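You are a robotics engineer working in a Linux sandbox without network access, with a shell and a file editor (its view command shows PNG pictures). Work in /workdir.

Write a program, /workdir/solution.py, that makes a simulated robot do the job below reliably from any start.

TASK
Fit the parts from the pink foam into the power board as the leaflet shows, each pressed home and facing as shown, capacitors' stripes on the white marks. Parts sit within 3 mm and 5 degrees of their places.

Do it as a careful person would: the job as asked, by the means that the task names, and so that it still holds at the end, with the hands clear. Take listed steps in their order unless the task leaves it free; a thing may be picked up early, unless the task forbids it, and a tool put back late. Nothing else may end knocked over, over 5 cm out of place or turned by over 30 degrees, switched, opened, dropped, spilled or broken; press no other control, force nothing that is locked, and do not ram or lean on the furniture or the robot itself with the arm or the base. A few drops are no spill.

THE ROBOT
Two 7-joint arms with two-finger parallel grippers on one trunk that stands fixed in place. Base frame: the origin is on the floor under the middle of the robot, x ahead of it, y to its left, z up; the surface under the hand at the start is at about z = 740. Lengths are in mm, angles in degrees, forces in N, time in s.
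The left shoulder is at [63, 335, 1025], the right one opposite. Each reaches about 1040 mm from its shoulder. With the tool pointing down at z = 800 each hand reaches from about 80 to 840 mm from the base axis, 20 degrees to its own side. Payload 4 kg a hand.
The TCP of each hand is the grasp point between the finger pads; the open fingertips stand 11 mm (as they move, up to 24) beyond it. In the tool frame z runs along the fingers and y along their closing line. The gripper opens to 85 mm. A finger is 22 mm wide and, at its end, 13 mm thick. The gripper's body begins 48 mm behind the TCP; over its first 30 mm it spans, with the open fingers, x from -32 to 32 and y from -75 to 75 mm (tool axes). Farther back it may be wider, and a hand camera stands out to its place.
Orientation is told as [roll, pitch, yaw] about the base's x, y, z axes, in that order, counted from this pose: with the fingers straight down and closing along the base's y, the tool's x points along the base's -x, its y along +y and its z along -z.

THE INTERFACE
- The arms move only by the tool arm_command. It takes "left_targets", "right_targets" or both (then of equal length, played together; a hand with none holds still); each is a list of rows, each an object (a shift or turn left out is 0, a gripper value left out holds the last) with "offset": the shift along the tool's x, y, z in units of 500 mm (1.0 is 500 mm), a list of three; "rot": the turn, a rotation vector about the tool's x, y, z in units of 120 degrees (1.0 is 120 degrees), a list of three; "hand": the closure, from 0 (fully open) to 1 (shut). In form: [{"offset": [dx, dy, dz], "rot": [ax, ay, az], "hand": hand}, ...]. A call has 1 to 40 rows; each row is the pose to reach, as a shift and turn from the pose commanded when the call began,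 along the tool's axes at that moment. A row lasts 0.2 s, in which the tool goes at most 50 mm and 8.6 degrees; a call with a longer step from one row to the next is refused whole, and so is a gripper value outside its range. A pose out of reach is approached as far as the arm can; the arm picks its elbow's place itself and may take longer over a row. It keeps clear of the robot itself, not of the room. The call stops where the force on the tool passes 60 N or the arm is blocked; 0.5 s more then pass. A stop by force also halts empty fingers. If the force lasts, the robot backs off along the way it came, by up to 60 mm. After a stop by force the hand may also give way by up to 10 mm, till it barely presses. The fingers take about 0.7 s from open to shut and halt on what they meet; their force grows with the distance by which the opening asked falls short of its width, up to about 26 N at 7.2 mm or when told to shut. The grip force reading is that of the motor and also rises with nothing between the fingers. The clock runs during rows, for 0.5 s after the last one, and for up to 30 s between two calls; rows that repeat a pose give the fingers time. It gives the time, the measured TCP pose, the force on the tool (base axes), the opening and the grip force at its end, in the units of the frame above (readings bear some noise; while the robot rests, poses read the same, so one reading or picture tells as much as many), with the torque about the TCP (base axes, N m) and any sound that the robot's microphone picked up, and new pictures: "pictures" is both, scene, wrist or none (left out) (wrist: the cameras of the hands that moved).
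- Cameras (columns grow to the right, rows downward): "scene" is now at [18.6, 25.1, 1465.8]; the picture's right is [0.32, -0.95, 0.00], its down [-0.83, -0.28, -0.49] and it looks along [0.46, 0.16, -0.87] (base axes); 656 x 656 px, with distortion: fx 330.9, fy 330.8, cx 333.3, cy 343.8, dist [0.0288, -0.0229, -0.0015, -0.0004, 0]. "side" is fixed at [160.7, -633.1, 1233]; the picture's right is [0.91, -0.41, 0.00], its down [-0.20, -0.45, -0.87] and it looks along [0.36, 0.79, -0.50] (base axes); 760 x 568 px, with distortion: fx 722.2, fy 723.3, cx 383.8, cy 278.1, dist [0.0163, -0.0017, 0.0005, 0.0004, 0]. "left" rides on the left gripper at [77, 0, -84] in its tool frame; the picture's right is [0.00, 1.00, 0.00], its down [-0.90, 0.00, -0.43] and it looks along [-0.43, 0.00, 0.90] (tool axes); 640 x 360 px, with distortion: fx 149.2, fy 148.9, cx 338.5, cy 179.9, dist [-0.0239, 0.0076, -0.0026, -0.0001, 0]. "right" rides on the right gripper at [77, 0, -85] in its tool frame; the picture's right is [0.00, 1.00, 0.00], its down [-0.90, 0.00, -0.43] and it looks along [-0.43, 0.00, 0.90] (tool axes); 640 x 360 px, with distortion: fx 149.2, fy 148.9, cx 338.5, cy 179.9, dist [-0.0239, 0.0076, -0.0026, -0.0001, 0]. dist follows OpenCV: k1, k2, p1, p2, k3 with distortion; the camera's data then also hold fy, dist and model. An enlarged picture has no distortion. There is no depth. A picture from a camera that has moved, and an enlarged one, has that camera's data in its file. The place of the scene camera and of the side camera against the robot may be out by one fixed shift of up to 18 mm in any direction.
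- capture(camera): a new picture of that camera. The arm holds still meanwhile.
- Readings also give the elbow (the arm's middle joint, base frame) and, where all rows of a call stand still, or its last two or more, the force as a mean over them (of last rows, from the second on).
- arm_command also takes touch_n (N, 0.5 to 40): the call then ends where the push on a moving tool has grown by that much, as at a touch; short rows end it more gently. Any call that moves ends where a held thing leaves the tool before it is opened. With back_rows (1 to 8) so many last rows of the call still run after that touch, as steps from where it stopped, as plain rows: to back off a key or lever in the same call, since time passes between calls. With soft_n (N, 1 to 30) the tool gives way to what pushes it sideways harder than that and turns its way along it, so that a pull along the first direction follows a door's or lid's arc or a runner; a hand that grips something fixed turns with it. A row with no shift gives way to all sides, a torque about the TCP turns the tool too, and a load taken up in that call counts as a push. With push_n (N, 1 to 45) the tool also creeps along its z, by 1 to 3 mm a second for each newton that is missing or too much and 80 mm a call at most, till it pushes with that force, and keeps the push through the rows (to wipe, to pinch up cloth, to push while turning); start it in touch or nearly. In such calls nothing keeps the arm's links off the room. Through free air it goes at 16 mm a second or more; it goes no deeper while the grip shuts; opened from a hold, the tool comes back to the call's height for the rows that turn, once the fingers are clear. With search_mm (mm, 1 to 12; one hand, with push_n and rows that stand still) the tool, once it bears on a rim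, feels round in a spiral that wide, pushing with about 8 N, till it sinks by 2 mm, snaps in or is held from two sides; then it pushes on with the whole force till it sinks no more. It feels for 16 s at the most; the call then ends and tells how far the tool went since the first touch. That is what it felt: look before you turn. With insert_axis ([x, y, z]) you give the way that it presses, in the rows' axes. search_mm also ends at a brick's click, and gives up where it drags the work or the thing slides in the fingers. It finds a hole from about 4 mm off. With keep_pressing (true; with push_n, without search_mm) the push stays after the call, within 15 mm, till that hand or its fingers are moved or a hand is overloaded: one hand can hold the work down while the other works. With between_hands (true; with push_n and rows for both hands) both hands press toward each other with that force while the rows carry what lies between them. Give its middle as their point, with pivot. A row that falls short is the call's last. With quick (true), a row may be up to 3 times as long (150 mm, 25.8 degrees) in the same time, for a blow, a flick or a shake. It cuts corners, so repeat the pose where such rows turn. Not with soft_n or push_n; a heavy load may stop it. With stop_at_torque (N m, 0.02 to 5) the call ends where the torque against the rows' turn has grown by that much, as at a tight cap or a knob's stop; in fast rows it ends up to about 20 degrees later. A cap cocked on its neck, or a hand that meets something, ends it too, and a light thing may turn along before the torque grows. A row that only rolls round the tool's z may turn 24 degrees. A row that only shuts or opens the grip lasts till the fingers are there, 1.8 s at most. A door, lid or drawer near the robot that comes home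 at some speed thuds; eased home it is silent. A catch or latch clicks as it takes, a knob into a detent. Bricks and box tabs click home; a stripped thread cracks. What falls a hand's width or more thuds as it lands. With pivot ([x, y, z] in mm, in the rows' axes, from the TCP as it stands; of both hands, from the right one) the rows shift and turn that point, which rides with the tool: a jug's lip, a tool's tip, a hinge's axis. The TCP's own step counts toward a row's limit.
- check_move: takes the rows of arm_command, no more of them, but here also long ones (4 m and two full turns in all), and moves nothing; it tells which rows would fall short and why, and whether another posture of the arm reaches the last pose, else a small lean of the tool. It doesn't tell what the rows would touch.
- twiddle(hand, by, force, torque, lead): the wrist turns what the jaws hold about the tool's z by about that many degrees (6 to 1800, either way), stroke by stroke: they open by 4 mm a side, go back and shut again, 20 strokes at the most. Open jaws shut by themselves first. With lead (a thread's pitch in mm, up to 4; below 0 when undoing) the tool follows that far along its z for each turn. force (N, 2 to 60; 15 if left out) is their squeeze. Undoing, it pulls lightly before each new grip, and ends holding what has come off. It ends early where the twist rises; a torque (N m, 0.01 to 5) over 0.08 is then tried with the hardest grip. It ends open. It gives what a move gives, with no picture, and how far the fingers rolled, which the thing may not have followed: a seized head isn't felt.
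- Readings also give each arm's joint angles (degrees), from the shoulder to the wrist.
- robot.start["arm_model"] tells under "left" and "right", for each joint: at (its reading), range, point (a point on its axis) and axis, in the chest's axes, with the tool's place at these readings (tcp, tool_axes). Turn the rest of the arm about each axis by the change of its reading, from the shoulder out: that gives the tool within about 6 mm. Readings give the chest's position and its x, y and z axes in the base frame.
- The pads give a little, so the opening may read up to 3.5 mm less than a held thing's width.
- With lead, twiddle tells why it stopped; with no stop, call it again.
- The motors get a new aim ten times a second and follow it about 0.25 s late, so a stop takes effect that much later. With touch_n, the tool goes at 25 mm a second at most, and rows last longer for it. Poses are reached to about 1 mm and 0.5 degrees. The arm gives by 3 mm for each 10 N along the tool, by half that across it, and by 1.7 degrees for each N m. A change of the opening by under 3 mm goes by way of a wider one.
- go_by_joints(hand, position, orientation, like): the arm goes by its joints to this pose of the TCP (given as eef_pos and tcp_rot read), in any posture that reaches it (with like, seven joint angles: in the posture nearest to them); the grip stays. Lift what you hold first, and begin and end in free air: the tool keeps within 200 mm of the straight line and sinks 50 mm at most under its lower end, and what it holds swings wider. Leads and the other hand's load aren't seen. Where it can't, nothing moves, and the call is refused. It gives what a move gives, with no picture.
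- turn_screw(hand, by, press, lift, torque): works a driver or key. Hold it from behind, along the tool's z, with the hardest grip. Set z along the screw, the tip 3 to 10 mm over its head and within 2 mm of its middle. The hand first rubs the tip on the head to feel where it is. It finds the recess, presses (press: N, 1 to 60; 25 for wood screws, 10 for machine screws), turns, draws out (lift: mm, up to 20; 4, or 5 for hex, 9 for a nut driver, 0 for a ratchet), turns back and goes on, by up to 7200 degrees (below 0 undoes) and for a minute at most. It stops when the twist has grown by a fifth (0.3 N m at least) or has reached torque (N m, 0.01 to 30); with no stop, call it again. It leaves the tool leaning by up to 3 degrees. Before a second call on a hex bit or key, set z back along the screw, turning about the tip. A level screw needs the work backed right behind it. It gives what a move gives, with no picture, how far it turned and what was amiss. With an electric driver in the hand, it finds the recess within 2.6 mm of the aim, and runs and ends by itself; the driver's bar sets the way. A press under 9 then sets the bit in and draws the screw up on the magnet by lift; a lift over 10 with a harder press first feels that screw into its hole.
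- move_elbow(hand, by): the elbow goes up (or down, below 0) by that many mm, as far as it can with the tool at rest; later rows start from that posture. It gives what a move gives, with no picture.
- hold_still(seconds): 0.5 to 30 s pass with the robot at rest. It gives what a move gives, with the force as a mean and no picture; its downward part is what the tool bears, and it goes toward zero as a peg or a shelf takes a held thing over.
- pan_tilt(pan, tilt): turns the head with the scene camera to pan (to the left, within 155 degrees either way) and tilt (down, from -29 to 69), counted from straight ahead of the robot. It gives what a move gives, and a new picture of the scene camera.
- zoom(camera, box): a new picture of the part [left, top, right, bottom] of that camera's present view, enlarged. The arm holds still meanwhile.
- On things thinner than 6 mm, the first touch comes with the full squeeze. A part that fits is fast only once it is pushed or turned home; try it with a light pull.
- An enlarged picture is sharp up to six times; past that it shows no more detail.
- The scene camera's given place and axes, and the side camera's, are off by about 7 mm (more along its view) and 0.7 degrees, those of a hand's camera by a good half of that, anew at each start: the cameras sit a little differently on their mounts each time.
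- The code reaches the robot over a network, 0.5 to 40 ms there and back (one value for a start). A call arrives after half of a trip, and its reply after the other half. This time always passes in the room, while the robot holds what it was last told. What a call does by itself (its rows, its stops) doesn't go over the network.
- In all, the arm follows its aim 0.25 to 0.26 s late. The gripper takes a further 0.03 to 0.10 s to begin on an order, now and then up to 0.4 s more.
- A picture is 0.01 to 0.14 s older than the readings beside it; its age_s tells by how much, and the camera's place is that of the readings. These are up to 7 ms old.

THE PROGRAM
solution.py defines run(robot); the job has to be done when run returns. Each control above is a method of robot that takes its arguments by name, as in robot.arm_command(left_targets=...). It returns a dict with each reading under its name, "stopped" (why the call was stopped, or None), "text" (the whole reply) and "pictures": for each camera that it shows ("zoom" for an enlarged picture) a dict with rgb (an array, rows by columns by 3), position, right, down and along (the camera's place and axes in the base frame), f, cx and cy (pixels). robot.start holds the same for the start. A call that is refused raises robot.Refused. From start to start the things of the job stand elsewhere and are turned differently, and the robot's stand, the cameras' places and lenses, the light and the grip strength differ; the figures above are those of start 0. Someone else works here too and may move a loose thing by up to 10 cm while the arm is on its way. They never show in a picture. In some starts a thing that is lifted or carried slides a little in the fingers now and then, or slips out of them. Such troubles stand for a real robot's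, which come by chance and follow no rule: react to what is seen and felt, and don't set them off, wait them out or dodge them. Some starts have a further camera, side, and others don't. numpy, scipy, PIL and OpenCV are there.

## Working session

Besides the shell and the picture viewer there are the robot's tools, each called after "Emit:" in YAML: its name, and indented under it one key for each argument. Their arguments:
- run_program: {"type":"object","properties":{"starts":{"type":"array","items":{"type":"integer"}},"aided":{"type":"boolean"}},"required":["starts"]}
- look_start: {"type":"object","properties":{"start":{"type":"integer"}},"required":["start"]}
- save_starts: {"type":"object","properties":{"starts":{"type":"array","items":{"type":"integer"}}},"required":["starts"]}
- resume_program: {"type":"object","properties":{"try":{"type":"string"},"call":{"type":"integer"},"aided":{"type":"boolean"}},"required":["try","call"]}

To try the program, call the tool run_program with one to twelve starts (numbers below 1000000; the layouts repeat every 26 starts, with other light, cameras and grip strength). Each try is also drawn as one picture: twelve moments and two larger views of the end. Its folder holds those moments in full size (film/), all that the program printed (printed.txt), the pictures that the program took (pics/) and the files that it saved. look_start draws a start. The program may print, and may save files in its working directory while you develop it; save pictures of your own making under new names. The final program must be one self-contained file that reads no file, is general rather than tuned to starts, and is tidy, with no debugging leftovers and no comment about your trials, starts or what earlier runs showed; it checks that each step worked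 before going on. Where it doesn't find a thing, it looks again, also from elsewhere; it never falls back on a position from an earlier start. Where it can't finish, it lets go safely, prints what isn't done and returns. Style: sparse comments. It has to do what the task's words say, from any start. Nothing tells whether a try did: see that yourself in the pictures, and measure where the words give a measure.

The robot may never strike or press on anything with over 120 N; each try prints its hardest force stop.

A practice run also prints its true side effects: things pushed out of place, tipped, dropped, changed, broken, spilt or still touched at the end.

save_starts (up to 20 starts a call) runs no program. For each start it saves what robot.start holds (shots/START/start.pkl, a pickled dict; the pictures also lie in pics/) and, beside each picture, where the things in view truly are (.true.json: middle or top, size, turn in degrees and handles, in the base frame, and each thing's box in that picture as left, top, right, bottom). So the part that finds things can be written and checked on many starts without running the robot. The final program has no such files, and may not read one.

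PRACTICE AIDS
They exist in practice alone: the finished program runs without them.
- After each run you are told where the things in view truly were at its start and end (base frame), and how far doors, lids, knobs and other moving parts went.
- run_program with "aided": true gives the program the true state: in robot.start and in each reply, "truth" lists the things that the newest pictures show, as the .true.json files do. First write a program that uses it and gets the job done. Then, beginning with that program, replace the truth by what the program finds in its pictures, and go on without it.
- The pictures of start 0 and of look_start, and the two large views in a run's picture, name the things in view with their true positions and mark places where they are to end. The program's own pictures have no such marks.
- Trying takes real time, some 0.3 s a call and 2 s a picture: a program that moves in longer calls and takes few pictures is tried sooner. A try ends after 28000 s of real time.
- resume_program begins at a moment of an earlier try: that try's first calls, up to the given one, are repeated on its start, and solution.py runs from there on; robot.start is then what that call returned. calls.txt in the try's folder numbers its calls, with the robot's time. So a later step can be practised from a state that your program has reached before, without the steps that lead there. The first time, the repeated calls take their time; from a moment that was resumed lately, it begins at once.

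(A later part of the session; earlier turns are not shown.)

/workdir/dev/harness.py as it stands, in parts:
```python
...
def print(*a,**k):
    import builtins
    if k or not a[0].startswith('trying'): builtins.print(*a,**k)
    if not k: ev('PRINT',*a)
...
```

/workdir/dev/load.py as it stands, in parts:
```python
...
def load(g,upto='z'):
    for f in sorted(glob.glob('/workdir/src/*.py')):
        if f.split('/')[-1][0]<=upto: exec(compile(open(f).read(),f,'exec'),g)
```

```bash
cd /workdir; cat dev/spy.py; cat dev/story.py dev/f dev/lg; grep -h "left the tool" runs/017_start*/log.txt | cut -c1-330 | head -12
```

```text
"""Development wrapper: logs every call."""
import pickle, time, numpy as np
SKIP=('left_','right_','chest','head','clock','left joints','right joints','left pose','right pose')
class Spy:
    def __init__(s,robot):
        s.r=robot; s.start=robot.start; s.Refused=robot.Refused; s.n=0; s.zooms=0; s.clock=0; s.last=''; s.tag=None; s.f=open('log.txt','a'); s.t0=time.time(); s.truth=robot.start.get('truth')
        with open('start.pkl','wb') as f: pickle.dump(robot.start,f)
    def log(s,*a): print(*a,file=s.f,flush=True)
    def __getattr__(s,name):
        fn=getattr(s.r,name)
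        def call(**kw):
            try: r=fn(**kw)
            except s.Refused as e:
                s.log('REFUSED',name,e); raise
            s.n+=1; s.truth=r.get('truth',s.truth); s.clock=r.get('clock',s.clock); s.zooms+=name=='zoom'
            rec={k:v for k,v in r.items() if k not in('pictures','text')}
            rec['pics']={c:{k:v for k,v in p.items() if k!='rgb'} for c,p in r['pictures'].items()}
            rec.update(n=s.n,name=name,kw={k:v for k,v in kw.items() if not k.endswith('targets')},tag=s.tag)
            with open('recs.pkl','ab') as f: pickle.dump(rec,f)
            ex=[l[:110] for l in r['text'].split('\n') if not l.startswith(SKIP)]
            o=''
            for h in('left','right'):
                if h+'_targets' in kw or kw.get('hand')==h:
                    o+=f" {h[0].upper()}{len(kw.get(h+'_targets',[]))} {r[h+'_eef_pos']} {r[h+'_tcp_rot']} F{r.get(h+'_mean force',r[h+'_ft_force'])} w{r[h+'_width']} q{np.round(r[h+'_joint angles']).astype(int)}"
            if name=='zoom': ex=[kw['camera'],s.zooms]
            if 'push_n' in kw: s.last=' '.join(ex)[:170]
            s.log(f"#{s.n} {name[:4]} t={r.get('clock','')} rt={time.time()-s.t0:.0f}",o,{k:v for k,v in kw.items() if k.endswith(('_n','_mm'))} or '',*ex)
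            return r
        return call
import sys,re,glob
# story.py run [starts]: one line per attempt
run=sys.argv[1]
for d in sorted(glob.glob(f'/workdir/runs/{run}_start*'),key=lambda d:int(d.split('start')[-1])):
    s=d.split('start')[-1]
    if sys.argv[2:] and s not in sys.argv[2:]: continue
    out=[]; cur=''
    for l in open(d+'/events.txt'):
        m=re.match(r'#(\d+) +(.*)',l)
        if not m: out.append(l.rstrip()[:150]); continue
        n,t=m.groups()
        if t.startswith('plan'): w=t.split(); cur+=f' {w[1]}:'+(w[2][0]+w[3][0].upper()+w[5] if len(w)>3 else 'NONE')
        elif t.startswith('insert'): cur+=' in' if 'True' in t[:12] else ' MISS'
        elif t.startswith('stock'): cur+=f' [stock{t.split()[1]}]'
        elif t.startswith('TROUBLE'): cur+=f'\n    #{n} !'+t[11:].replace('Trouble ','')[:95]+'\n      '
        elif t.startswith('creep drag'): cur+=' drag'
        elif t.startswith('creep hold'): cur+=' hold'
        elif t.startswith('end'): cur+=' | '+t
        elif t.startswith('CRASH'): cur+='\n'+t
    print('==',s,re.sub(r'\n +\n','\n',cur)); 
    if out: print('\n'.join(out[-8:]))
#!/bin/bash
# f run start from to [width]
echo "-- $2"; /workdir/dev/lg $1_start$2 $3 $4 300 | sed 's/ q\[[-0-9 ]*\]//; s/stopped in row/STOP/; s/the force on the tool changed.*/touch/; /PRINT/d' | cut -c1-${5:-150}
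#!/bin/bash
# lg run from to [width]
awk -v a=$2 -v b=$3 '/^#/{n=substr($1,2)+0} n>=a&&n<=b' /workdir/runs/$1/log.txt | grep -v ' zoom t=' | sed 's/ rt=[0-9]*//; s/arm_ //; s/  */ /g; s/\[ /[/g; s/, / /g' | cut -c1-${4:-230}
#294 arm_ t=378.1 rt=646  R13 [558.7, -146.0, 826.3] [20.7, -42.9, 75.5] F[-0.04, -0.5, 0.42] w0.0 q[-23  61 -36  82 -17  57 -86]  stopped in row 13 (right hand): the held thing left the tool; the commanded pose is now the measured one
#93 arm_ t=142.4 rt=321  L2 [370.4, -74.1, 858.5] [-45.4, 14.9, -0.2] F[-1.0, 0.3, 0.2] w0.2 q[-16  74 -80 112  62  29  93] {'touch_n': 25} heard: thud stopped in row 1 (left hand): the held thing left the tool; the commanded pose is now the measured one
#95 arm_ t=159.0 rt=343  L12 [358.0, -257.2, 827.6] [1.2, -0.5, 173.0] F[3.1, 1.6, -0.2] w0.0 q[ 63  59   1  51  -2  69 -55]  stopped in row 4 (left hand): the held thing left the tool; the commanded pose is now the measured one
#162 arm_ t=252.2 rt=498  L22 [356.4, -242.2, 828.3] [-0.2, 0.1, 30.0] F[0.3, 0.2, -0.5] w0.0 q[ 52  60 -26  54  24  70  75]  stopped in row 8 (left hand): the held thing left the tool; the commanded pose is now the measured one
#223 arm_ t=338.8 rt=645  R17 [417.4, -284.9, 870.5] [18.5, -40.5, 69.7] F[3.0, -7.1, 4.0] w72.9 q[-40  40 -24 111 -28  56 -64]  stopped in row 17 (left hand): the held thing left the tool; the commanded pose is now the measured one
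>> TROUBLE in present Trouble the right arm was held up: stopped in row 17 (left hand): the held thing left the tool; the commanded pose is now the measured one
>> PRINT trying again: the right arm was held up: stopped in row 17 (left hand): the held thing left the tool; the commanded pose is now the measured one
#921 arm_ t=1300.5 rt=2064  L23 [239.3, -99.4, 820.9] [-0.6, 0.2, 87.5] F[-0.2, -0.1, 0.7] w0.0 q[ 44  43 -37 100  34  48  -4]  stopped in row 1 (left hand): the held thing left the tool; the commanded pose is now the measured one
#1028 arm_ t=1484.4 rt=2374  R1 [412.7, 233.7, 831.9] [-0.4, -1.2, -106.4] F[-0.6, 0.2, 0.5] w22.2 q[ 44  68 -48  43  44  82  -2]  stopped in row 1 (right hand): the held thing left the tool; the commanded pose is now the measured one
```

```bash
cd /workdir; for d in 018_start24 019_start24 020_start21 021_start21; do echo == $d; cut -c1-600 runs/$d/printed.txt | head -30; done
```

```text
== 018_start24
rest [ 355.1 -258.2  788.4] F [0.  0.2 0.6] [  0. -12.   9.] R [ 0.1 -0.2 -0.4] w 26.5 
up [ 354.9 -258.1  789.3] F [ 0.6  0.6 -1.4] [  2. -10.   3.] R [-0.1 -0.5  0.7] w 26.5 
up [ 355.1 -258.3  791.9] F [ 0.3  0.2 -1.1] [  6. -11.  -2.] R [-0.2  0.6  0.1] w 25.9 
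up [ 354.7 -257.9  794.1] F [-1.3  0.   1.5] [  9. -12.   3.] R [ 0.6 -0.2 -0.4] w 26.2 
down [ 355.2 -259.4  794. ] F [-1.   2.6  6.2] [-3. -3. -7.] R [-0.4 -0.3 -0.3] w 26.6 
73 65
[ 354.9 -340.7  776.4] [ 0.   0.7 -0.7]
touch [ 355.3 -259.7  793.8] F [-0.5  0.7  0. ] [-1. -7. -5.] R [-0.8 -0.2  1.2] w 26.0 
pressed [ 355.1 -259.6  794.1] F [0.6 0.  0.1] [ 5. -6.  4.] R [-0.5 -1.5 15.1] w 26.0 
up [ 355.3 -259.4  795.1] F [ 0.8  2.1 -2.4] [11. -7. -4.] R [ 0.3 -1.4 16.7] w 26.4 
up [ 355.8 -260.1  797.6] F [ 1.   0.5 -3.1] [14. 20. 19.] R [-1.6  0.8 15.2] w 26.1 
Traceback (most recent call last):
  File "solution.py", line 26, in run
    job.line(L,L.aim.moved(2*Z)); F('up')
                                  ~^^^^^^
  File "solution.py", line 7, in F
    r=job.play(L,[L.aim]*3); print(tag,L.pose.p,'F',np.array(r['left_ft_force']),np.array(r['left_wrist_torque'])*100,'R',np.array(r['right_ft_force']),'w',L.width,r['stopped'] or '',flush=True)
  File "/workdir/src/d_arm.py", line 168, in play
    raise Trouble(f"the {arm.side} arm was held up: {reply['stopped']}")
harness.Trouble: the left arm was held up: stopped in row 3 (left hand): the held thing left the tool; the commanded pose is now the measured one
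== 019_start24
rest [ 354.7 -258.4  788.8] F [-0.8 -0.3  2.5] w 26.1 rect [ 443. -195.  760.] line [ 355. -259.  762.]
up [ 355.1 -257.8  790.2] F [-0.3 -0.  -0.3] w 26.1 rect [ 444. -195.  760.] line [ 356. -258.  763.]
up [ 355.  -258.   791.9] F [-0.1  0.1 -0.7] w 26.1 rect [ 446. -195.  760.] line [ 358. -259.  763.]
up [ 354.7 -258.6  794.1] F [-0.1  0.3 -0.7] w 26.1 rect [ 449. -196.  760.] line [ 362. -259.  763.]
down [ 355.2 -258.7  794. ] F [-0.6  2.9  7.5] w 26.1 rect [ 449. -196.  760.] line [ 362. -260.  762.]
up [ 353.9 -258.3  794.4] F [-0.1 -0.   0.4] w 26.1 rect [ 449. -196.  760.] line [ 361. -259.  762.]
up [ 354.8 -259.   801.1] F [-0.1 -0.1 -1.2] w 26.1 rect [ 451. -197.  763.] line [ 364. -260.  768.]
up [ 354.7 -257.5  812. ] F [ 0.4 -0.  -1. ] w 26.1 rect [ 452. -196.  767.] line [ 363. -259.  778.]
== 020_start21
412 [ 363.8 -175.9  777.5] [-0.5 -0.1 -0.9] [-60.   19.8   4. ] [-137.9   64.9   12.9]
pressed [ 307.3 -258.2  787.9] F [ 0.4 -0.2 -0.2] R 22 w 26.4 rect [393. -95. 760.] line [ 307. -257.  762.]
up [ 307.2 -258.1  788. ] F [ 0.7 -0.7 -4.5] R 21 w 26.4 rect [393. -95. 760.] line [ 307. -257.  762.]
up [ 307.3 -258.1  788.2] F [ 0.6 -0.5 -8.1] R 22 w 26.4 rect [393. -95. 760.] line [ 307. -257.  763.]
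up [ 307.3 -257.9  788.5] F [  0.8  -0.9 -11.7] R 21 w 26.4 rect [393. -95. 760.] line [ 307. -257.  763.]
up [ 306.8 -257.4  788.9] F [  1.3  -0.8 -14.5] R 21 w 26.4 rect [393. -95. 760.] line [ 307. -256.  763.]
up [ 307.  -258.1  794.1] F [  1.9   0.5 -13.4] R 23 w 26.4 rect [393. -95. 760.] line [ 307. -257.  763.]
up [ 307.1 -258.1  797.9] F [ 1.3  0.3 -9. ] R 22 w 26.4 rect [393. -95. 760.] line [ 308. -257.  764.]
up [ 306.9 -257.8  799.4] F [ 1.1 -0.1 -8.6] R 23 w 26.4 rect [393. -95. 760.] line [ 308. -256.  764.]
up [ 306.9 -257.5  800.1] F [  1.2  -0.2 -10.3] R 22 w 26.4 rect [393. -95. 760.] line [ 308. -256.  765.]
up [ 306.4 -257.1  801.4] F [  0.9  -0.6 -13.2] R 23 w 26.4 rect [393. -95. 760.] line [ 308. -256.  766.]
== 021_start21
412 [ 363.8 -175.9  777.5] [-0.5 -0.1 -0.9] [-60.   19.8   4. ] [-137.9   64.9   12.9]
pressed [ 307.2 -258.1  787.9] F [0.7 0.3 0. ] R 21 w 26.2 rect [393. -95. 760.] line [ 307. -257.  762.]
5 None 3s 0.0mm -0.1N | 6s 0.2mm 5.0N | 9s 0.4mm 4.8N | 12s 0.5mm 4.6N | 16s 0.7mm 4.0N R 21
 [ 307.2 -257.9  788.6] F [ 0.4 -0.1 -5.7] R 22 w 26.2 rect [393. -95. 760.] line [ 307. -257.  763.]
9 None 3s 0.1mm 5.4N | 6s 0.4mm 8.4N | 9s 0.9mm 8.6N | 12s 1.2mm 8.4N | 16s 1.4mm 8.5N | 19s 1.8mm 8.9N R 21
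 [ 307.1 -257.7  790.6] F [ 0.4  0.  -8.6] R 23 w 26.2 rect [393. -95. 760.] line [ 307. -257.  765.]
6 (array([0., 0., 1.]), 3) 2s 0.1mm 6.8N | 6s 0.3mm 6.3N | 9s 0.6mm 3.5N | 12s 1.2mm 6.1N R 22
 [ 306.9 -257.4  792.1] F [ 0.5  1.2 -5.3] R 22 w 26.2 rect [393. -95. 760.] line [ 307. -256.  766.]
Traceback (most recent call last):
  File "solution.py", line 9, in run
    pull(job,L,R,6,4,(X,3)); probe(job,L,R,part,'')
    ~~~~^^^^^^^^^^^^^^^^^^^
  File "/workdir/dev/x1.py", line 28, in pull
    r=job.play(L,pre+[a]*(rows-len(pre)),touch_n=40); F=-r[L.side+'_mean force'][2]
                                                         ~^^^^^^^^^^^^^^^^^^^^^^
KeyError: 'left_mean force'
```

```bash
cd /workdir; tail -4 runs/021_start21/log.txt | cut -c1-330; tail -3 runs/018_start24/log.txt | cut -c1-330; python3 - <<'E'
import pickle,numpy as np,glob
np.set_printoptions(precision=2,suppress=True,linewidth=200)
def recs(d):
    out=[]
    with open(d+'/recs.pkl','rb') as f:
        while True:
            try: out.append(pickle.load(f))
            except EOFError: return out
R=recs('runs/021_start21'); print(R[-3].keys())
print([ (r['n'],r.get('right_mean force'),r.get('left_mean force')) for r in R][-12:])
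# single-reading z force when holding each kind (after measure)
import collections,re
for s in (3,4,6,7):
    R=recs(f'runs/017_start{s}')
    F=np.array([r['left_ft_force'] for r in R if r['tag'] in('inspect',) and 'left_ft_force' in r]); print(s,F.mean(0),F.std(0),len(F))
E
```

```text
#47 arm_ t=222.8 rt=189  L1 [306.8, -257.8, 796.1] [1.9, -1.0, 28.3] F[-0.3, 0.2, -0.1] w26.2 q[ 53  65 -39  54  38  73  65] {'touch_n': 40}
#48 arm_ t=225.3 rt=193  L10 [307.2, -257.5, 796.4] [1.8, -1.2, 28.4] F[-0.36, -0.06, -0.15] w26.2 q[ 53  65 -39  54  38  73  65] {'touch_n': 40}
#49 arm_ t=226.0 rt=195  L1 [306.9, -258.5, 798.4] [1.8, -1.2, 28.4] F[-0.8, 0.4, -0.5] w26.2 q[ 54  65 -39  54  38  73  65] {'touch_n': 40}
#50 arm_ t=226.8 rt=196  L10 [306.8, -258.3, 798.4] [1.8, -1.2, 28.4] F[-1.0, 0.1, -0.1] w26.2 q[ 54  65 -39  54  38  73  65] {'touch_n': 40} left hand out of reach, approached as far as the arm can: row 1 (row 1: the arm would meet the other arm; shor
#21 arm_ t=167.8 rt=62  L3 [355.8, -260.1, 797.6] [0.9, 0.0, 172.5] F[0.91, 2.01, -4.17] w26.1 q[ 64  61   2  52  -2  66 -54] 
#22 arm_ t=168.5 rt=64  L1 [355.5, -259.9, 798.7] [0.8, 0.0, 172.7] F[1.4, 0.8, -2.2] w26.1 q[ 64  61   2  52  -2  66 -55] 
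#23 arm_ t=169.5 rt=67  L3 [353.7, -261.7, 802.2] [1.1, 0.1, 172.4] F[0.28, 0.71, -0.8] w0.0 q[ 64  60   2  52  -2  66 -55]  stopped in row 3 (left hand): the held thing left the tool; the commanded pose is now the measured one
dict_keys(['stopped', 'clock', 'left_eef_pos', 'left_tcp_rot', 'left_ft_force', 'left_mean force', 'left_wrist_torque', 'left_width', 'left_finger_force', 'left_joint angles', 'left_elbow', 'right_eef_pos', 'right_tcp_rot', 'right_ft_force', 'right_mean force', 'right_wrist_torque', 'right_width', 'right_finger_force', 'right_joint angles', 'right_elbow', "left joints allow a turn about the tool's z of", 'chest position', 'chest axes', 'head pan, tilt', 'truth', 'pics', 'n', 'name', 'kw', 'tag'])
[(39, None, None), (40, [-0.8, -1.06, 21.88], [0.24, 0.74, -6.11]), (41, [-0.77, -1.12, 21.56], [0.54, 0.86, -5.79]), (42, [-0.94, -1.16, 21.58], [0.47, 1.2, -5.35]), (43, None, None), (44, [-0.58, -1.01, 21.72], [-0.4, 3.41, -5.3]), (45, None, None), (46, [-0.95, -1.05, 22.01], [0.18, -0.16, -0.04]), (47, None, None), (48, [-0.78, -1.14, 21.72], [-0.36, -0.06, -0.15]), (49, None, None), (50, None, None)]
3 [ 0.08  0.01 -0.01] [0.49 0.42 0.52] 47
4 [ 0.01  0.03 -0.02] [0.45 0.47 0.5 ] 36
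6 [ 0.08 -0.05 -0.02] [0.44 0.52 0.55] 113
7 [-0.03  0.01 -0.01] [0.51 0.53 0.48] 121
```

```bash
cd /workdir; python3 dev/story.py 017 3 4 5 8 16 | cut -c1-420 | head -90
```

```text
== 3  [stock19] LF:gR0.2
    #70 !pick the line choke has moved
       LF:gR0.3 in
    #132 !inspect Lost the line choke is not where it was seen
       [stock18] LF:mL3.1 LF:gR0.3 in T2:gR0.8
    #291 !hand_over the taking hand did not close on the standby transformer as planned
       T2:gR0.8 MISS in T1:fL1.4 in HS:gR0.2 in HS:gL1.7 in C1:gR0.1 in | end clock 823.1 real 1320 cpu 137
== 4  [stock19] LF:gR0.7 in LF:gR0.3 in T2:gR1.8 in T1:fL1.5 in HS:gR2.1
    #283 !pick the fingers did not close on the heat sink as planned
       HS:gR0.2
    #315 !hand_over the taking hand did not close on the heat sink as planned
       HS:gR0.5 in HS:gR4.6 in C1:gR0.0 in | end clock 676.6 real 1114 cpu 98
== 5  [stock19] AC:NONE drag AC:NONE drag AC:NONE drag AC:NONE drag AC:NONE drag AC:NONE drag AC:NONE drag AC:NONE drag AC:NONE drag AC:NONE drag AC:NONE drag AC:NONE drag AC:NONE drag AC:NONE drag AC:NONE drag AC:NONE drag AC:NONE drag AC:NONE drag AC:NONE drag AC:NONE drag AC:NONE drag AC:NONE drag AC:NONE drag AC:NONE drag AC:NONE drag AC:NONE drag AC:NONE drag AC:NONE drag AC:NONE drag AC:NONE drag | end clock 12
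== 8  [stock19] AC:gR2.1 in DC:gR1.6 in C4:mL3.5 C4:gR1.4 in CX:mL3.7 CX:gR1.1 in CX:gL2.3 in BD:fL0.0 hold in RY:gR1.7 in C3:fL0.8 in C3:NONE C2:mL8.0 C2:mL7.7 C3:gR1.4 in C2:gR0.5 in C2:gR0.7 in C2:gR2.0
    #753 !hand_over the taking hand met something beside the green capacitor
       C2:gR0.8 in LF:gR0.7 in LF:gR0.6 in T2:gR0.8 in T1:fR0.5 hold MISS
    #1028 !insert Lost a part slipped out of the fingers
       [stock3]
    #1069 !fetch Lost no main transformer was found
       [stock3]
    #1111 !fetch Lost no main transformer was found
       [stock3]
    #1160 !fetch Lost no main transformer was found
       [stock3]
    #1205 !fetch Lost no main transformer was found
       [stock3] | end clock 1762.5 real 2776 cpu 265
== 16  [stock19] AC:gR1.6 in DC:mR6.2 DC:gR1.6 in C4:mR5.1 C4:gR1.5 in CX:gR2.3
    #294 !hand_over Lost a part slipped out of the fingers
       [stock16] CX:mL8.9 CX:gR1.4 in CX:gR1.1 MISS in BD:fL0.0 hold in RY:gR1.7 in C3:mL3.5 C3:gR1.1 in C3:gR1.2
    #692 !hand_over the taking hand met something beside the blue capacitor
       C3:gR1.4 in C2:gR0.4 in C2:gR2.1 MISS in C2:NONE C1:mR5.5 C1:mR5.3 C2:mR3.1 C2:gR0.6 in LF:gR0.2 in LF:gR0.2 in T2:gR0.8
    #1132 !hand_over the taking hand did not close on the standby transformer as planned
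       T2:gR0.9 in T1:mR3.0 T1:fL0.0 MISS in | end clock 1780.3 real 2842 cpu 252
```

```bash
cd /workdir; grep -n "" runs/017_start3/events.txt | sed -n 1,26p | cut -c1-260; python3 dev/sheet.py 017_start3 '*' 55 175; cat dev/sheet.py
```

```text
1:#62 stock 19 foam [424.  -71.  752.9] [264. 194.] board [423.6 319.5 769.8] -173.1 table 739.8 C10.41[549 185 755] T10.36[ 598 -174  761] AC0.49[302  -1 745] BD0.41[443 -45 763] C20.39[294  52 747] RY0.41[338 143 747] DC0.43[325  86 745] C20.38[ 323 -311  74
2:#68  fit inspect LF score 0.22 margin 0.11 mid [624.   65.1 749.4] z [10.   0.6  0.1] d [0.  0.1 0. ] [0.2 0.1 0. ] cpu 1.4
3:#68  fit inspect LF score 0.19 margin 0.11 mid [623.9  65.1 749.4] z [10.   0.7 -0. ] d [-0.2  0.1 -0. ] [ 0.3  0.4 -1.4] cpu 1.3
4:#68  fit inspect LF score 0.18 margin 0.12 mid [623.9  65.1 749.4] z [10.   0.6 -0.1] d [-0.1 -0.1 -0.1] [ 1.1  0.2 -0.6] cpu 1.2
5:#68  fit inspect LF score 0.20 margin 0.11 mid [624.   65.3 749.4] z [10.   0.6  0.1] d [ 0.  -0.   0.1] [  -0.1   -1.1 -179.1] cpu 1.3
6:#68  fit inspect LF score 0.21 margin 0.11 mid [623.9  65.2 749.4] z [10.   0.6  0.1] d [-0.  -0.   0.1] [   0.2    2.1 -179.4] cpu 1.1
7:#68  fit inspect LF score 0.20 margin 0.12 mid [623.9  65.1 749.2] z [10.   0.5  0.1] d [ 0.1 -0.3 -0.1] [ 0.2 -0.2  0.2] cpu 1.2
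8:#68  fit inspect LF score 0.18 margin 0.13 mid [623.9  65.3 749.3] z [10.   0.6 -0.2] d [-0.2  0.1 -0. ] [   0.4   -0.9 -178.9] cpu 1.2
9:#68 plan LF give right cost 0.2 tilt 1 w 26.0/36 at [614.8  64.8 773.3]
10:#70  fit pick LF score -0.19 d [ 0.2 -0.1 -0.1] [-0.1 -1.1 -0. ]
11:#70 TROUBLE in pick Trouble the line choke has moved
12:#70 PRINT trying again: the line choke has moved
13:#78  fit inspect LF score 0.44 margin 0.53 mid [570.1 -52.6 748.9] z [ 8.8 -4.7 -0. ] d [-0.  -0.  -0.1] [  0.4  -1.1 179.5] cpu 1.5
14:#78 plan LF give right cost 0.3 tilt 0 w 26.0/36 at [562.2 -48.4 772.9]
15:#80  fit pick LF score 0.50 d [0.1 0.5 0.7] [ 1.8  0.  -0.1]
16:#83  creep pick short -1.1 err [ 1.1 -1.4 -1.1]
17:#89  held right w 26.1 at [ 2.6  0.  24.6] z [-10.   0.   0.]
18:#95  fit measure LF score 0.33 margin 0.27 mid [353.6 -71.5 814.6] z [1.9 7.1 6.8] d [-0.2  0.1  0.2] [-0.1  0.3 -0. ] cpu 0.8
19:#100  creep hand_over short -1.5 err [ 0.4 -2.1 -0. ]
20:#105  held left w 18.2 at [ 0.   0.  40.2] z [ -0.1  -0.  -10. ]
21:#107  fit measure LF score 0.26 margin 0.22 mid [353.6 -71.5 814.4] z [1.8 7.  6.9] d [ 0. -0. -0.] [ 0.6 -0.8 -0.6] cpu 0.7
22:#110  dots 10 16 10
23:#110  holes True [0.  0.1 0. ]
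24:#113  creep insert short -0.6 err [ 1.7 -0.1 -0.6]
25:#117  insert True left part at [-0.  -0.1  0.9] the left tool went since the first touch: [-0.5, -0.3, -5.0] heard: snap stopped in row 3 (left hand): it sank and bears again, or is held from two sides; the commanded p
26:#122  creep press short 6.0 err [ 0.3 -0.1  6. ]
7 2
import sys,glob,cv2,numpy as np
# sheet.py run pattern from to [width]
d,pat,a,b=sys.argv[1:5]; W=int(sys.argv[5]) if len(sys.argv)>5 else 1600
fs=[f for dd in d.split(',') for f in sorted(glob.glob(f'/workdir/runs/{dd}/fit/*{pat}*.jpg')) if int(a)<=int(f.split('/')[-1][:4])<=int(b)]
rows=[[]]; w=0
for f in fs:
    im=cv2.imread(f)
    if w+im.shape[1]>W: rows.append([]); w=0
    rows[-1].append(im); w+=im.shape[1]
M=np.vstack([np.pad(np.hstack(r),((0,2),(0,W-sum(i.shape[1] for i in r)),(0,0))) for r in rows[:7]])
cv2.imwrite('/workdir/pics/sheet.png',M); print(len(fs),len(rows))
```

View /workdir/pics/sheet.png

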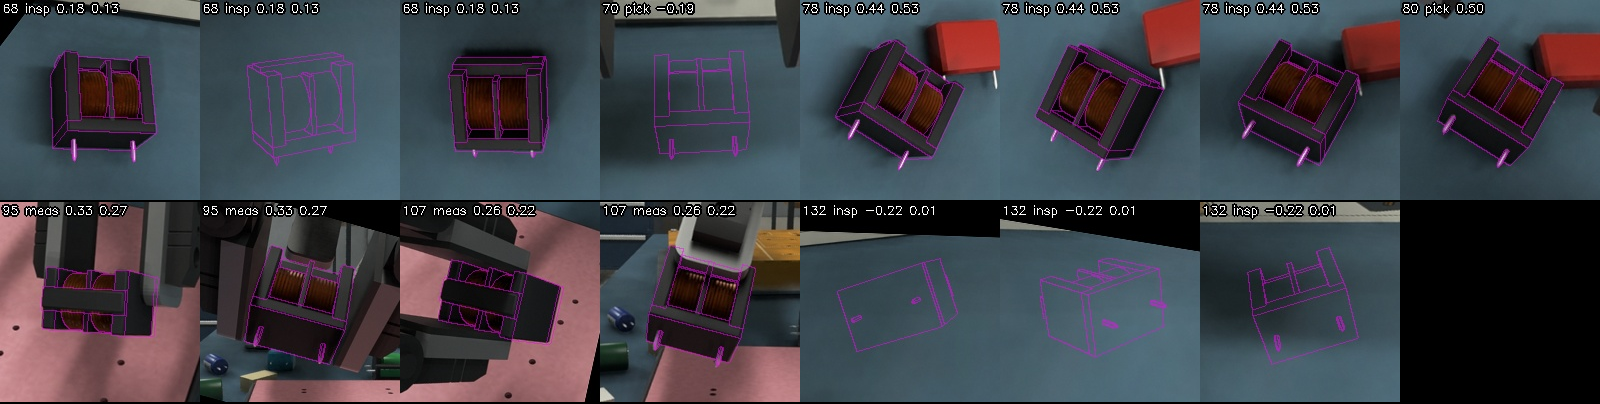

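```bash
cd /workdir; grep -h "HS" -A3 runs/017_start4/events.txt | grep -v PRINT | sed -n 4,44p | cut -c1-170; dev/f 017 4 281 284; dev/f 017 4 312 316; python3 dev/sheet.py 017_start4 'HS' 255 500
```

```text
#74  fit pick LF score 0.48 d [ 0.1 -0.7  0.6] [-1.5  0.3 -1. ]
--
#271  fit inspect HS score 0.37 margin 0.02 mid [ 573.2 -266.   750.9] z [-9.4 -3.4  0.2] d [ 0.   0.4 -0.2] [-1.9 -0.5  0. ] cpu 1.7
#271 plan HS give right cost 2.1 tilt 23 w 39.7/50 at [ 582.  -274.1  776.1]
#273  fit pick HS score 0.47 d [ 0.6  0.8 -0. ] [ 1.7 -0.5 -1.6]
#278  creep pick short -0.9 err [-0.3  0.5 -0.7]
#283 TROUBLE in pick Trouble the fingers did not close on the heat sink as planned
#292  fit inspect HS score 0.27 margin 0.00 mid [672.1  19.8 746.4] z [-6.1 -7.9  0.2] d [-0.1 -0.1  0.1] [ 0.1  0.9 -0.3] cpu 1.8
#292 plan HS give right cost 0.2 tilt 2 w 39.7/50 at [676.2  24.6 765.2]
#294  fit pick HS score 0.39 d [ 0.5 -0.1 -0.6] [ 1.1 -0.3  0.8]
#297  creep pick short 0.2 err [ 0.5 -1.5  0.2]
#303  held right w 40.5 at [11.   0.  17.3] z [-10.  -0.  -0.]
#307  fit measure HS score 0.25 margin 0.15 mid [ 457.4 -116.6  814.4] z [1.9 6.9 7. ] d [ 1.2 -1.4  0.2] [-1.8 -0.2  0.2] cpu 0.8
#310  creep hand_over short -0.3 err [ 0.5  0.5 -1.1]
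#315 TROUBLE in hand_over Trouble the taking hand did not close on the heat sink as planned
--
#333  fit inspect HS score 0.31 margin 0.02 mid [443.  -59.6 759.8] z [-1.1 -9.9 -0.4] d [-0.1 -0.2  0.1] [ 1.1 -0.2 -1.2] cpu 1.7
#333 plan HS give right cost 0.5 tilt 2 w 39.7/50 at [443.7 -54.3 777.9]
#335  fit pick HS score 0.43 d [ 1.3 -0.2  0.5] [-0.2  0.   0.9]
#340  creep pick short 0.1 err [-0.7 -1.2  0.1]
#344  held right w 40.1 at [10.5 -0.  17.6] z [-10.   0.   0.]
#349  fit measure HS score 0.28 margin 0.18 mid [ 456.7 -115.6  816. ] z [1.6 6.7 7.2] d [-0.2 -1.6  2.7] [-2.7  2.   0.7] cpu 0.9
#354  creep hand_over short 1.3 err [-0.5  1.1  1. ]
#361  held left w 10.4 at [-0.4  4.2 48.6] z [  0.3  -0.  -10. ]
#363  fit measure HS score 0.33 margin 0.26 mid [ 455.9 -115.8  815.1] z [2.1 6.8 7. ] d [ 0.5 -0.1 -0.9] [ 0.5 -3.3 -0. ] cpu 0.8
#366  dots 4 10 2
#366  holes True [-0.3 -0.1  0. ]
#369  creep insert short 1.1 err [-1.2  0.7  1.1]
--
#381  fit press HS score 0.27 margin 0.19 mid [396.5 292.3 786.9] z [ 0.  -0.2 10. ] d [-1.  -0.8  0.4] [ 0.1 -1.  -0.2] cpu 0.5
#381 == fit 16 HS DONE clock 525.1 cpu 79 q3 44.4 -13.5
#389  fit inspect HS score 0.38 margin 0.03 mid [ 573.4 -266.1  750.6] z [-9.3 -3.6 -0. ] d [ 0.1 -0.2  0.1] [-0.7 -0.1  0.6] cpu 2.0
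#389 plan HS give right cost 4.6 tilt 23 w 39.7/50 at [ 581.8 -274.2  776. ]
#391  fit pick HS score 0.46 d [ 0.8  0.7 -0.4] [ 0.2 -0.7 -1.5]
#395  creep pick short -0.9 err [-0.9  0.9 -0.4]
#401  held right w 39.9 at [11.  -0.  28.5] z [-10.   0.   0.]
#405  fit measure HS score 0.31 margin 0.24 mid [ 456.6 -119.6  813.7] z [1.6 7.1 6.9] d [ 0.1 -0.6 -1.1] [-0.1  1.4 -1.3] cpu 0.9
#410  creep hand_over short -0.5 err [-0.4 -0.5  0. ]
#417  held left w 10.4 at [ 0.6 -4.1 49.2] z [ -0.2  -0.  -10. ]
#419  fit measure HS score 0.25 margin 0.20 mid [ 456.3 -119.1  814.3] z [1.9 7.2 6.7] d [0.8 0.3 0.9] [ 0.8 -2.2 -0.3] cpu 1.0
#422  dots 6 12 6
-- 4
#281 t=394.2 R1 [582.9 -273.4 776.3] [-22.5 -1.2 -160.0] F[-0.3 0.3 1.0] w49.8 
#282 t=395.8 R1 [583.9 -274.0 779.8] [-22.3 -1.1 -160.0] F[0.31 -0.52 5.01] w0.0 
#283 t=397.5 R1 [583.9 -273.9 779.7] [-22.4 -1.0 -160.0] F[0.05 0.14 0.07] w49.5 
>> TROUBLE in pick Trouble the fingers did not close on the heat sink as planned
#284 t=398.5 L1 [402.3 628.9 968.3] [-0.2 -0.2 50.2] F[0.07 0.05 0.03] w66.5 
-- 4
#312 t=438.4 L1 [463.6 -96.3 838.9] [43.4 -14.7 -179.9] F[-0.2 0.5 0.4] w20.5 
#313 t=439.2 L1 [463.6 -96.9 838.6] [43.4 -14.7 -179.9] F[-0.9 0.1 -0.4] w20.5 
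#314 t=440.1 L1 [463.8 -95.9 837.9] [43.1 -15.0 -179.5] F[-0.19 2.02 -0.37] w16.0 
#315 t=441.1 L1 [463.9 -96.8 838.6] [43.6 -14.9 179.9] F[-0.24 1.61 -1.02] w20.6 
>> TROUBLE in hand_over Trouble the taking hand did not close on the heat sink as planned
#316 t=442.0 L1 [464.3 -96.9 838.4] [43.6 -14.9 -179.6] F[-0.15 0.02 -0.02] w27.1 
15 4
```

View /workdir/pics/sheet.png

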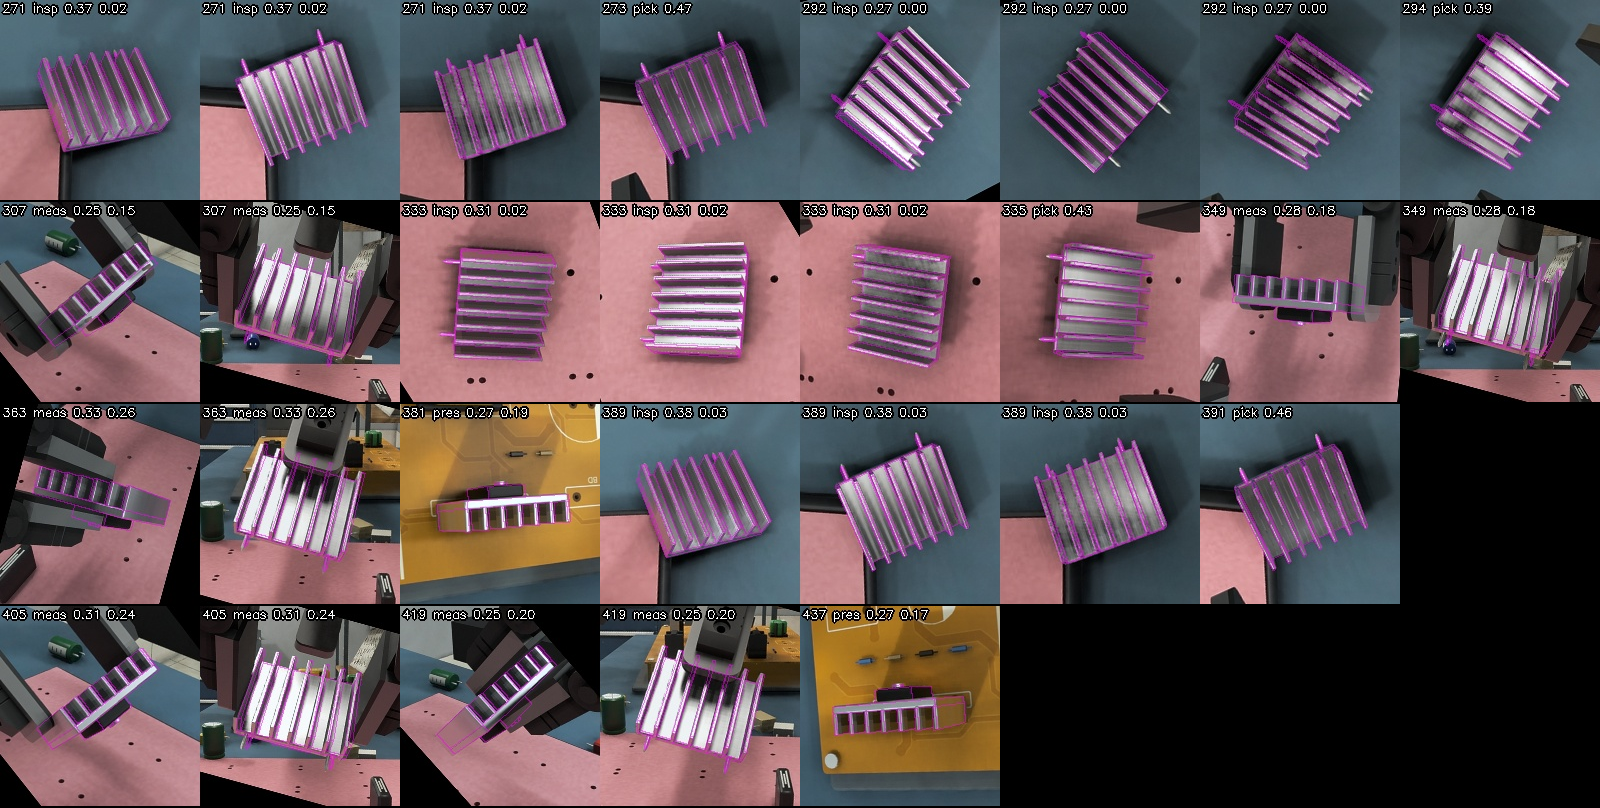

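```bash
cd /workdir; ls runs/017_start5/*.jpg; head -3 runs/017_start5/events.txt | cut -c1-700; python3 - <<'E'
import cv2,numpy as np,glob
a=cv2.imread(glob.glob('/workdir/runs/017_start5/stock*.jpg')[0]); print(a.shape); cv2.imwrite('/workdir/pics/a.png',a)
E
grep -o '"name": "[^"]*conn[^}]*}' shots/5/pics/*scene.true.json | cut -c1-200
```

```text
runs/017_start5/stock_0063.jpg
#63 stock 19 foam [ 424.  -169.   753.7] [264. 194.] board [455.4 185.6 770. ] -84.4 table 740.3 T10.35[ 452 -328  765] RY0.49[ 309 -374  748] LF0.40[ 283 -173  749] C10.35[ 564 -274  756] LF0.40[457  -7 749] BD0.42[ 444 -145  764] HS0.34[ 287 -117  748] C40.42[ 511 -382  745] DC0.45[317  20 746] C20.39[406  21 748] CX0.41[592 -70 746] C20.37[272  65 749] C30.39[ 279 -247  747] CX0.35[ 584 -162  747] T20.32[ 387 -308  764] C20.30[545 -13 748] C30.32[ 539 -170  747] HS0.20[ 413 -414  752] AC0.06[467 244 772] cpu 41
#69  fit inspect AC score 0.23 margin 0.01 mid [470.1 247.  765.3] z [9.8 1.6 1. ] d [-0.2  0.1  1.1] [ -1.8 -90.1   1.8] cpu 1.2
#69  fit inspect AC score 0.26 margin 0.02 mid [470.2 246.8 765.6] z [9.7 1.8 1.6] d [0.3 0.6 7. ] [ -3.1 -91.6  -1.4] cpu 1.2
(601, 961, 3)
"name": "mains connector", "centre": [611.0, -235.0, 745.0], "size": [14.0, 10.0, 19.0], "yaw": 23.0, "tilt": 90, "foot_top_z": [740.0, 750.0], "box": [355, 263, 361, 270]}
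"name": "output connector", "centre": [315.0, 17.0, 745.0], "size": [22.0, 10.0, 19.0], "yaw": -22.0, "tilt": 90, "foot_top_z": [740.0, 750.0], "box": [283, 367, 293, 378]}
```

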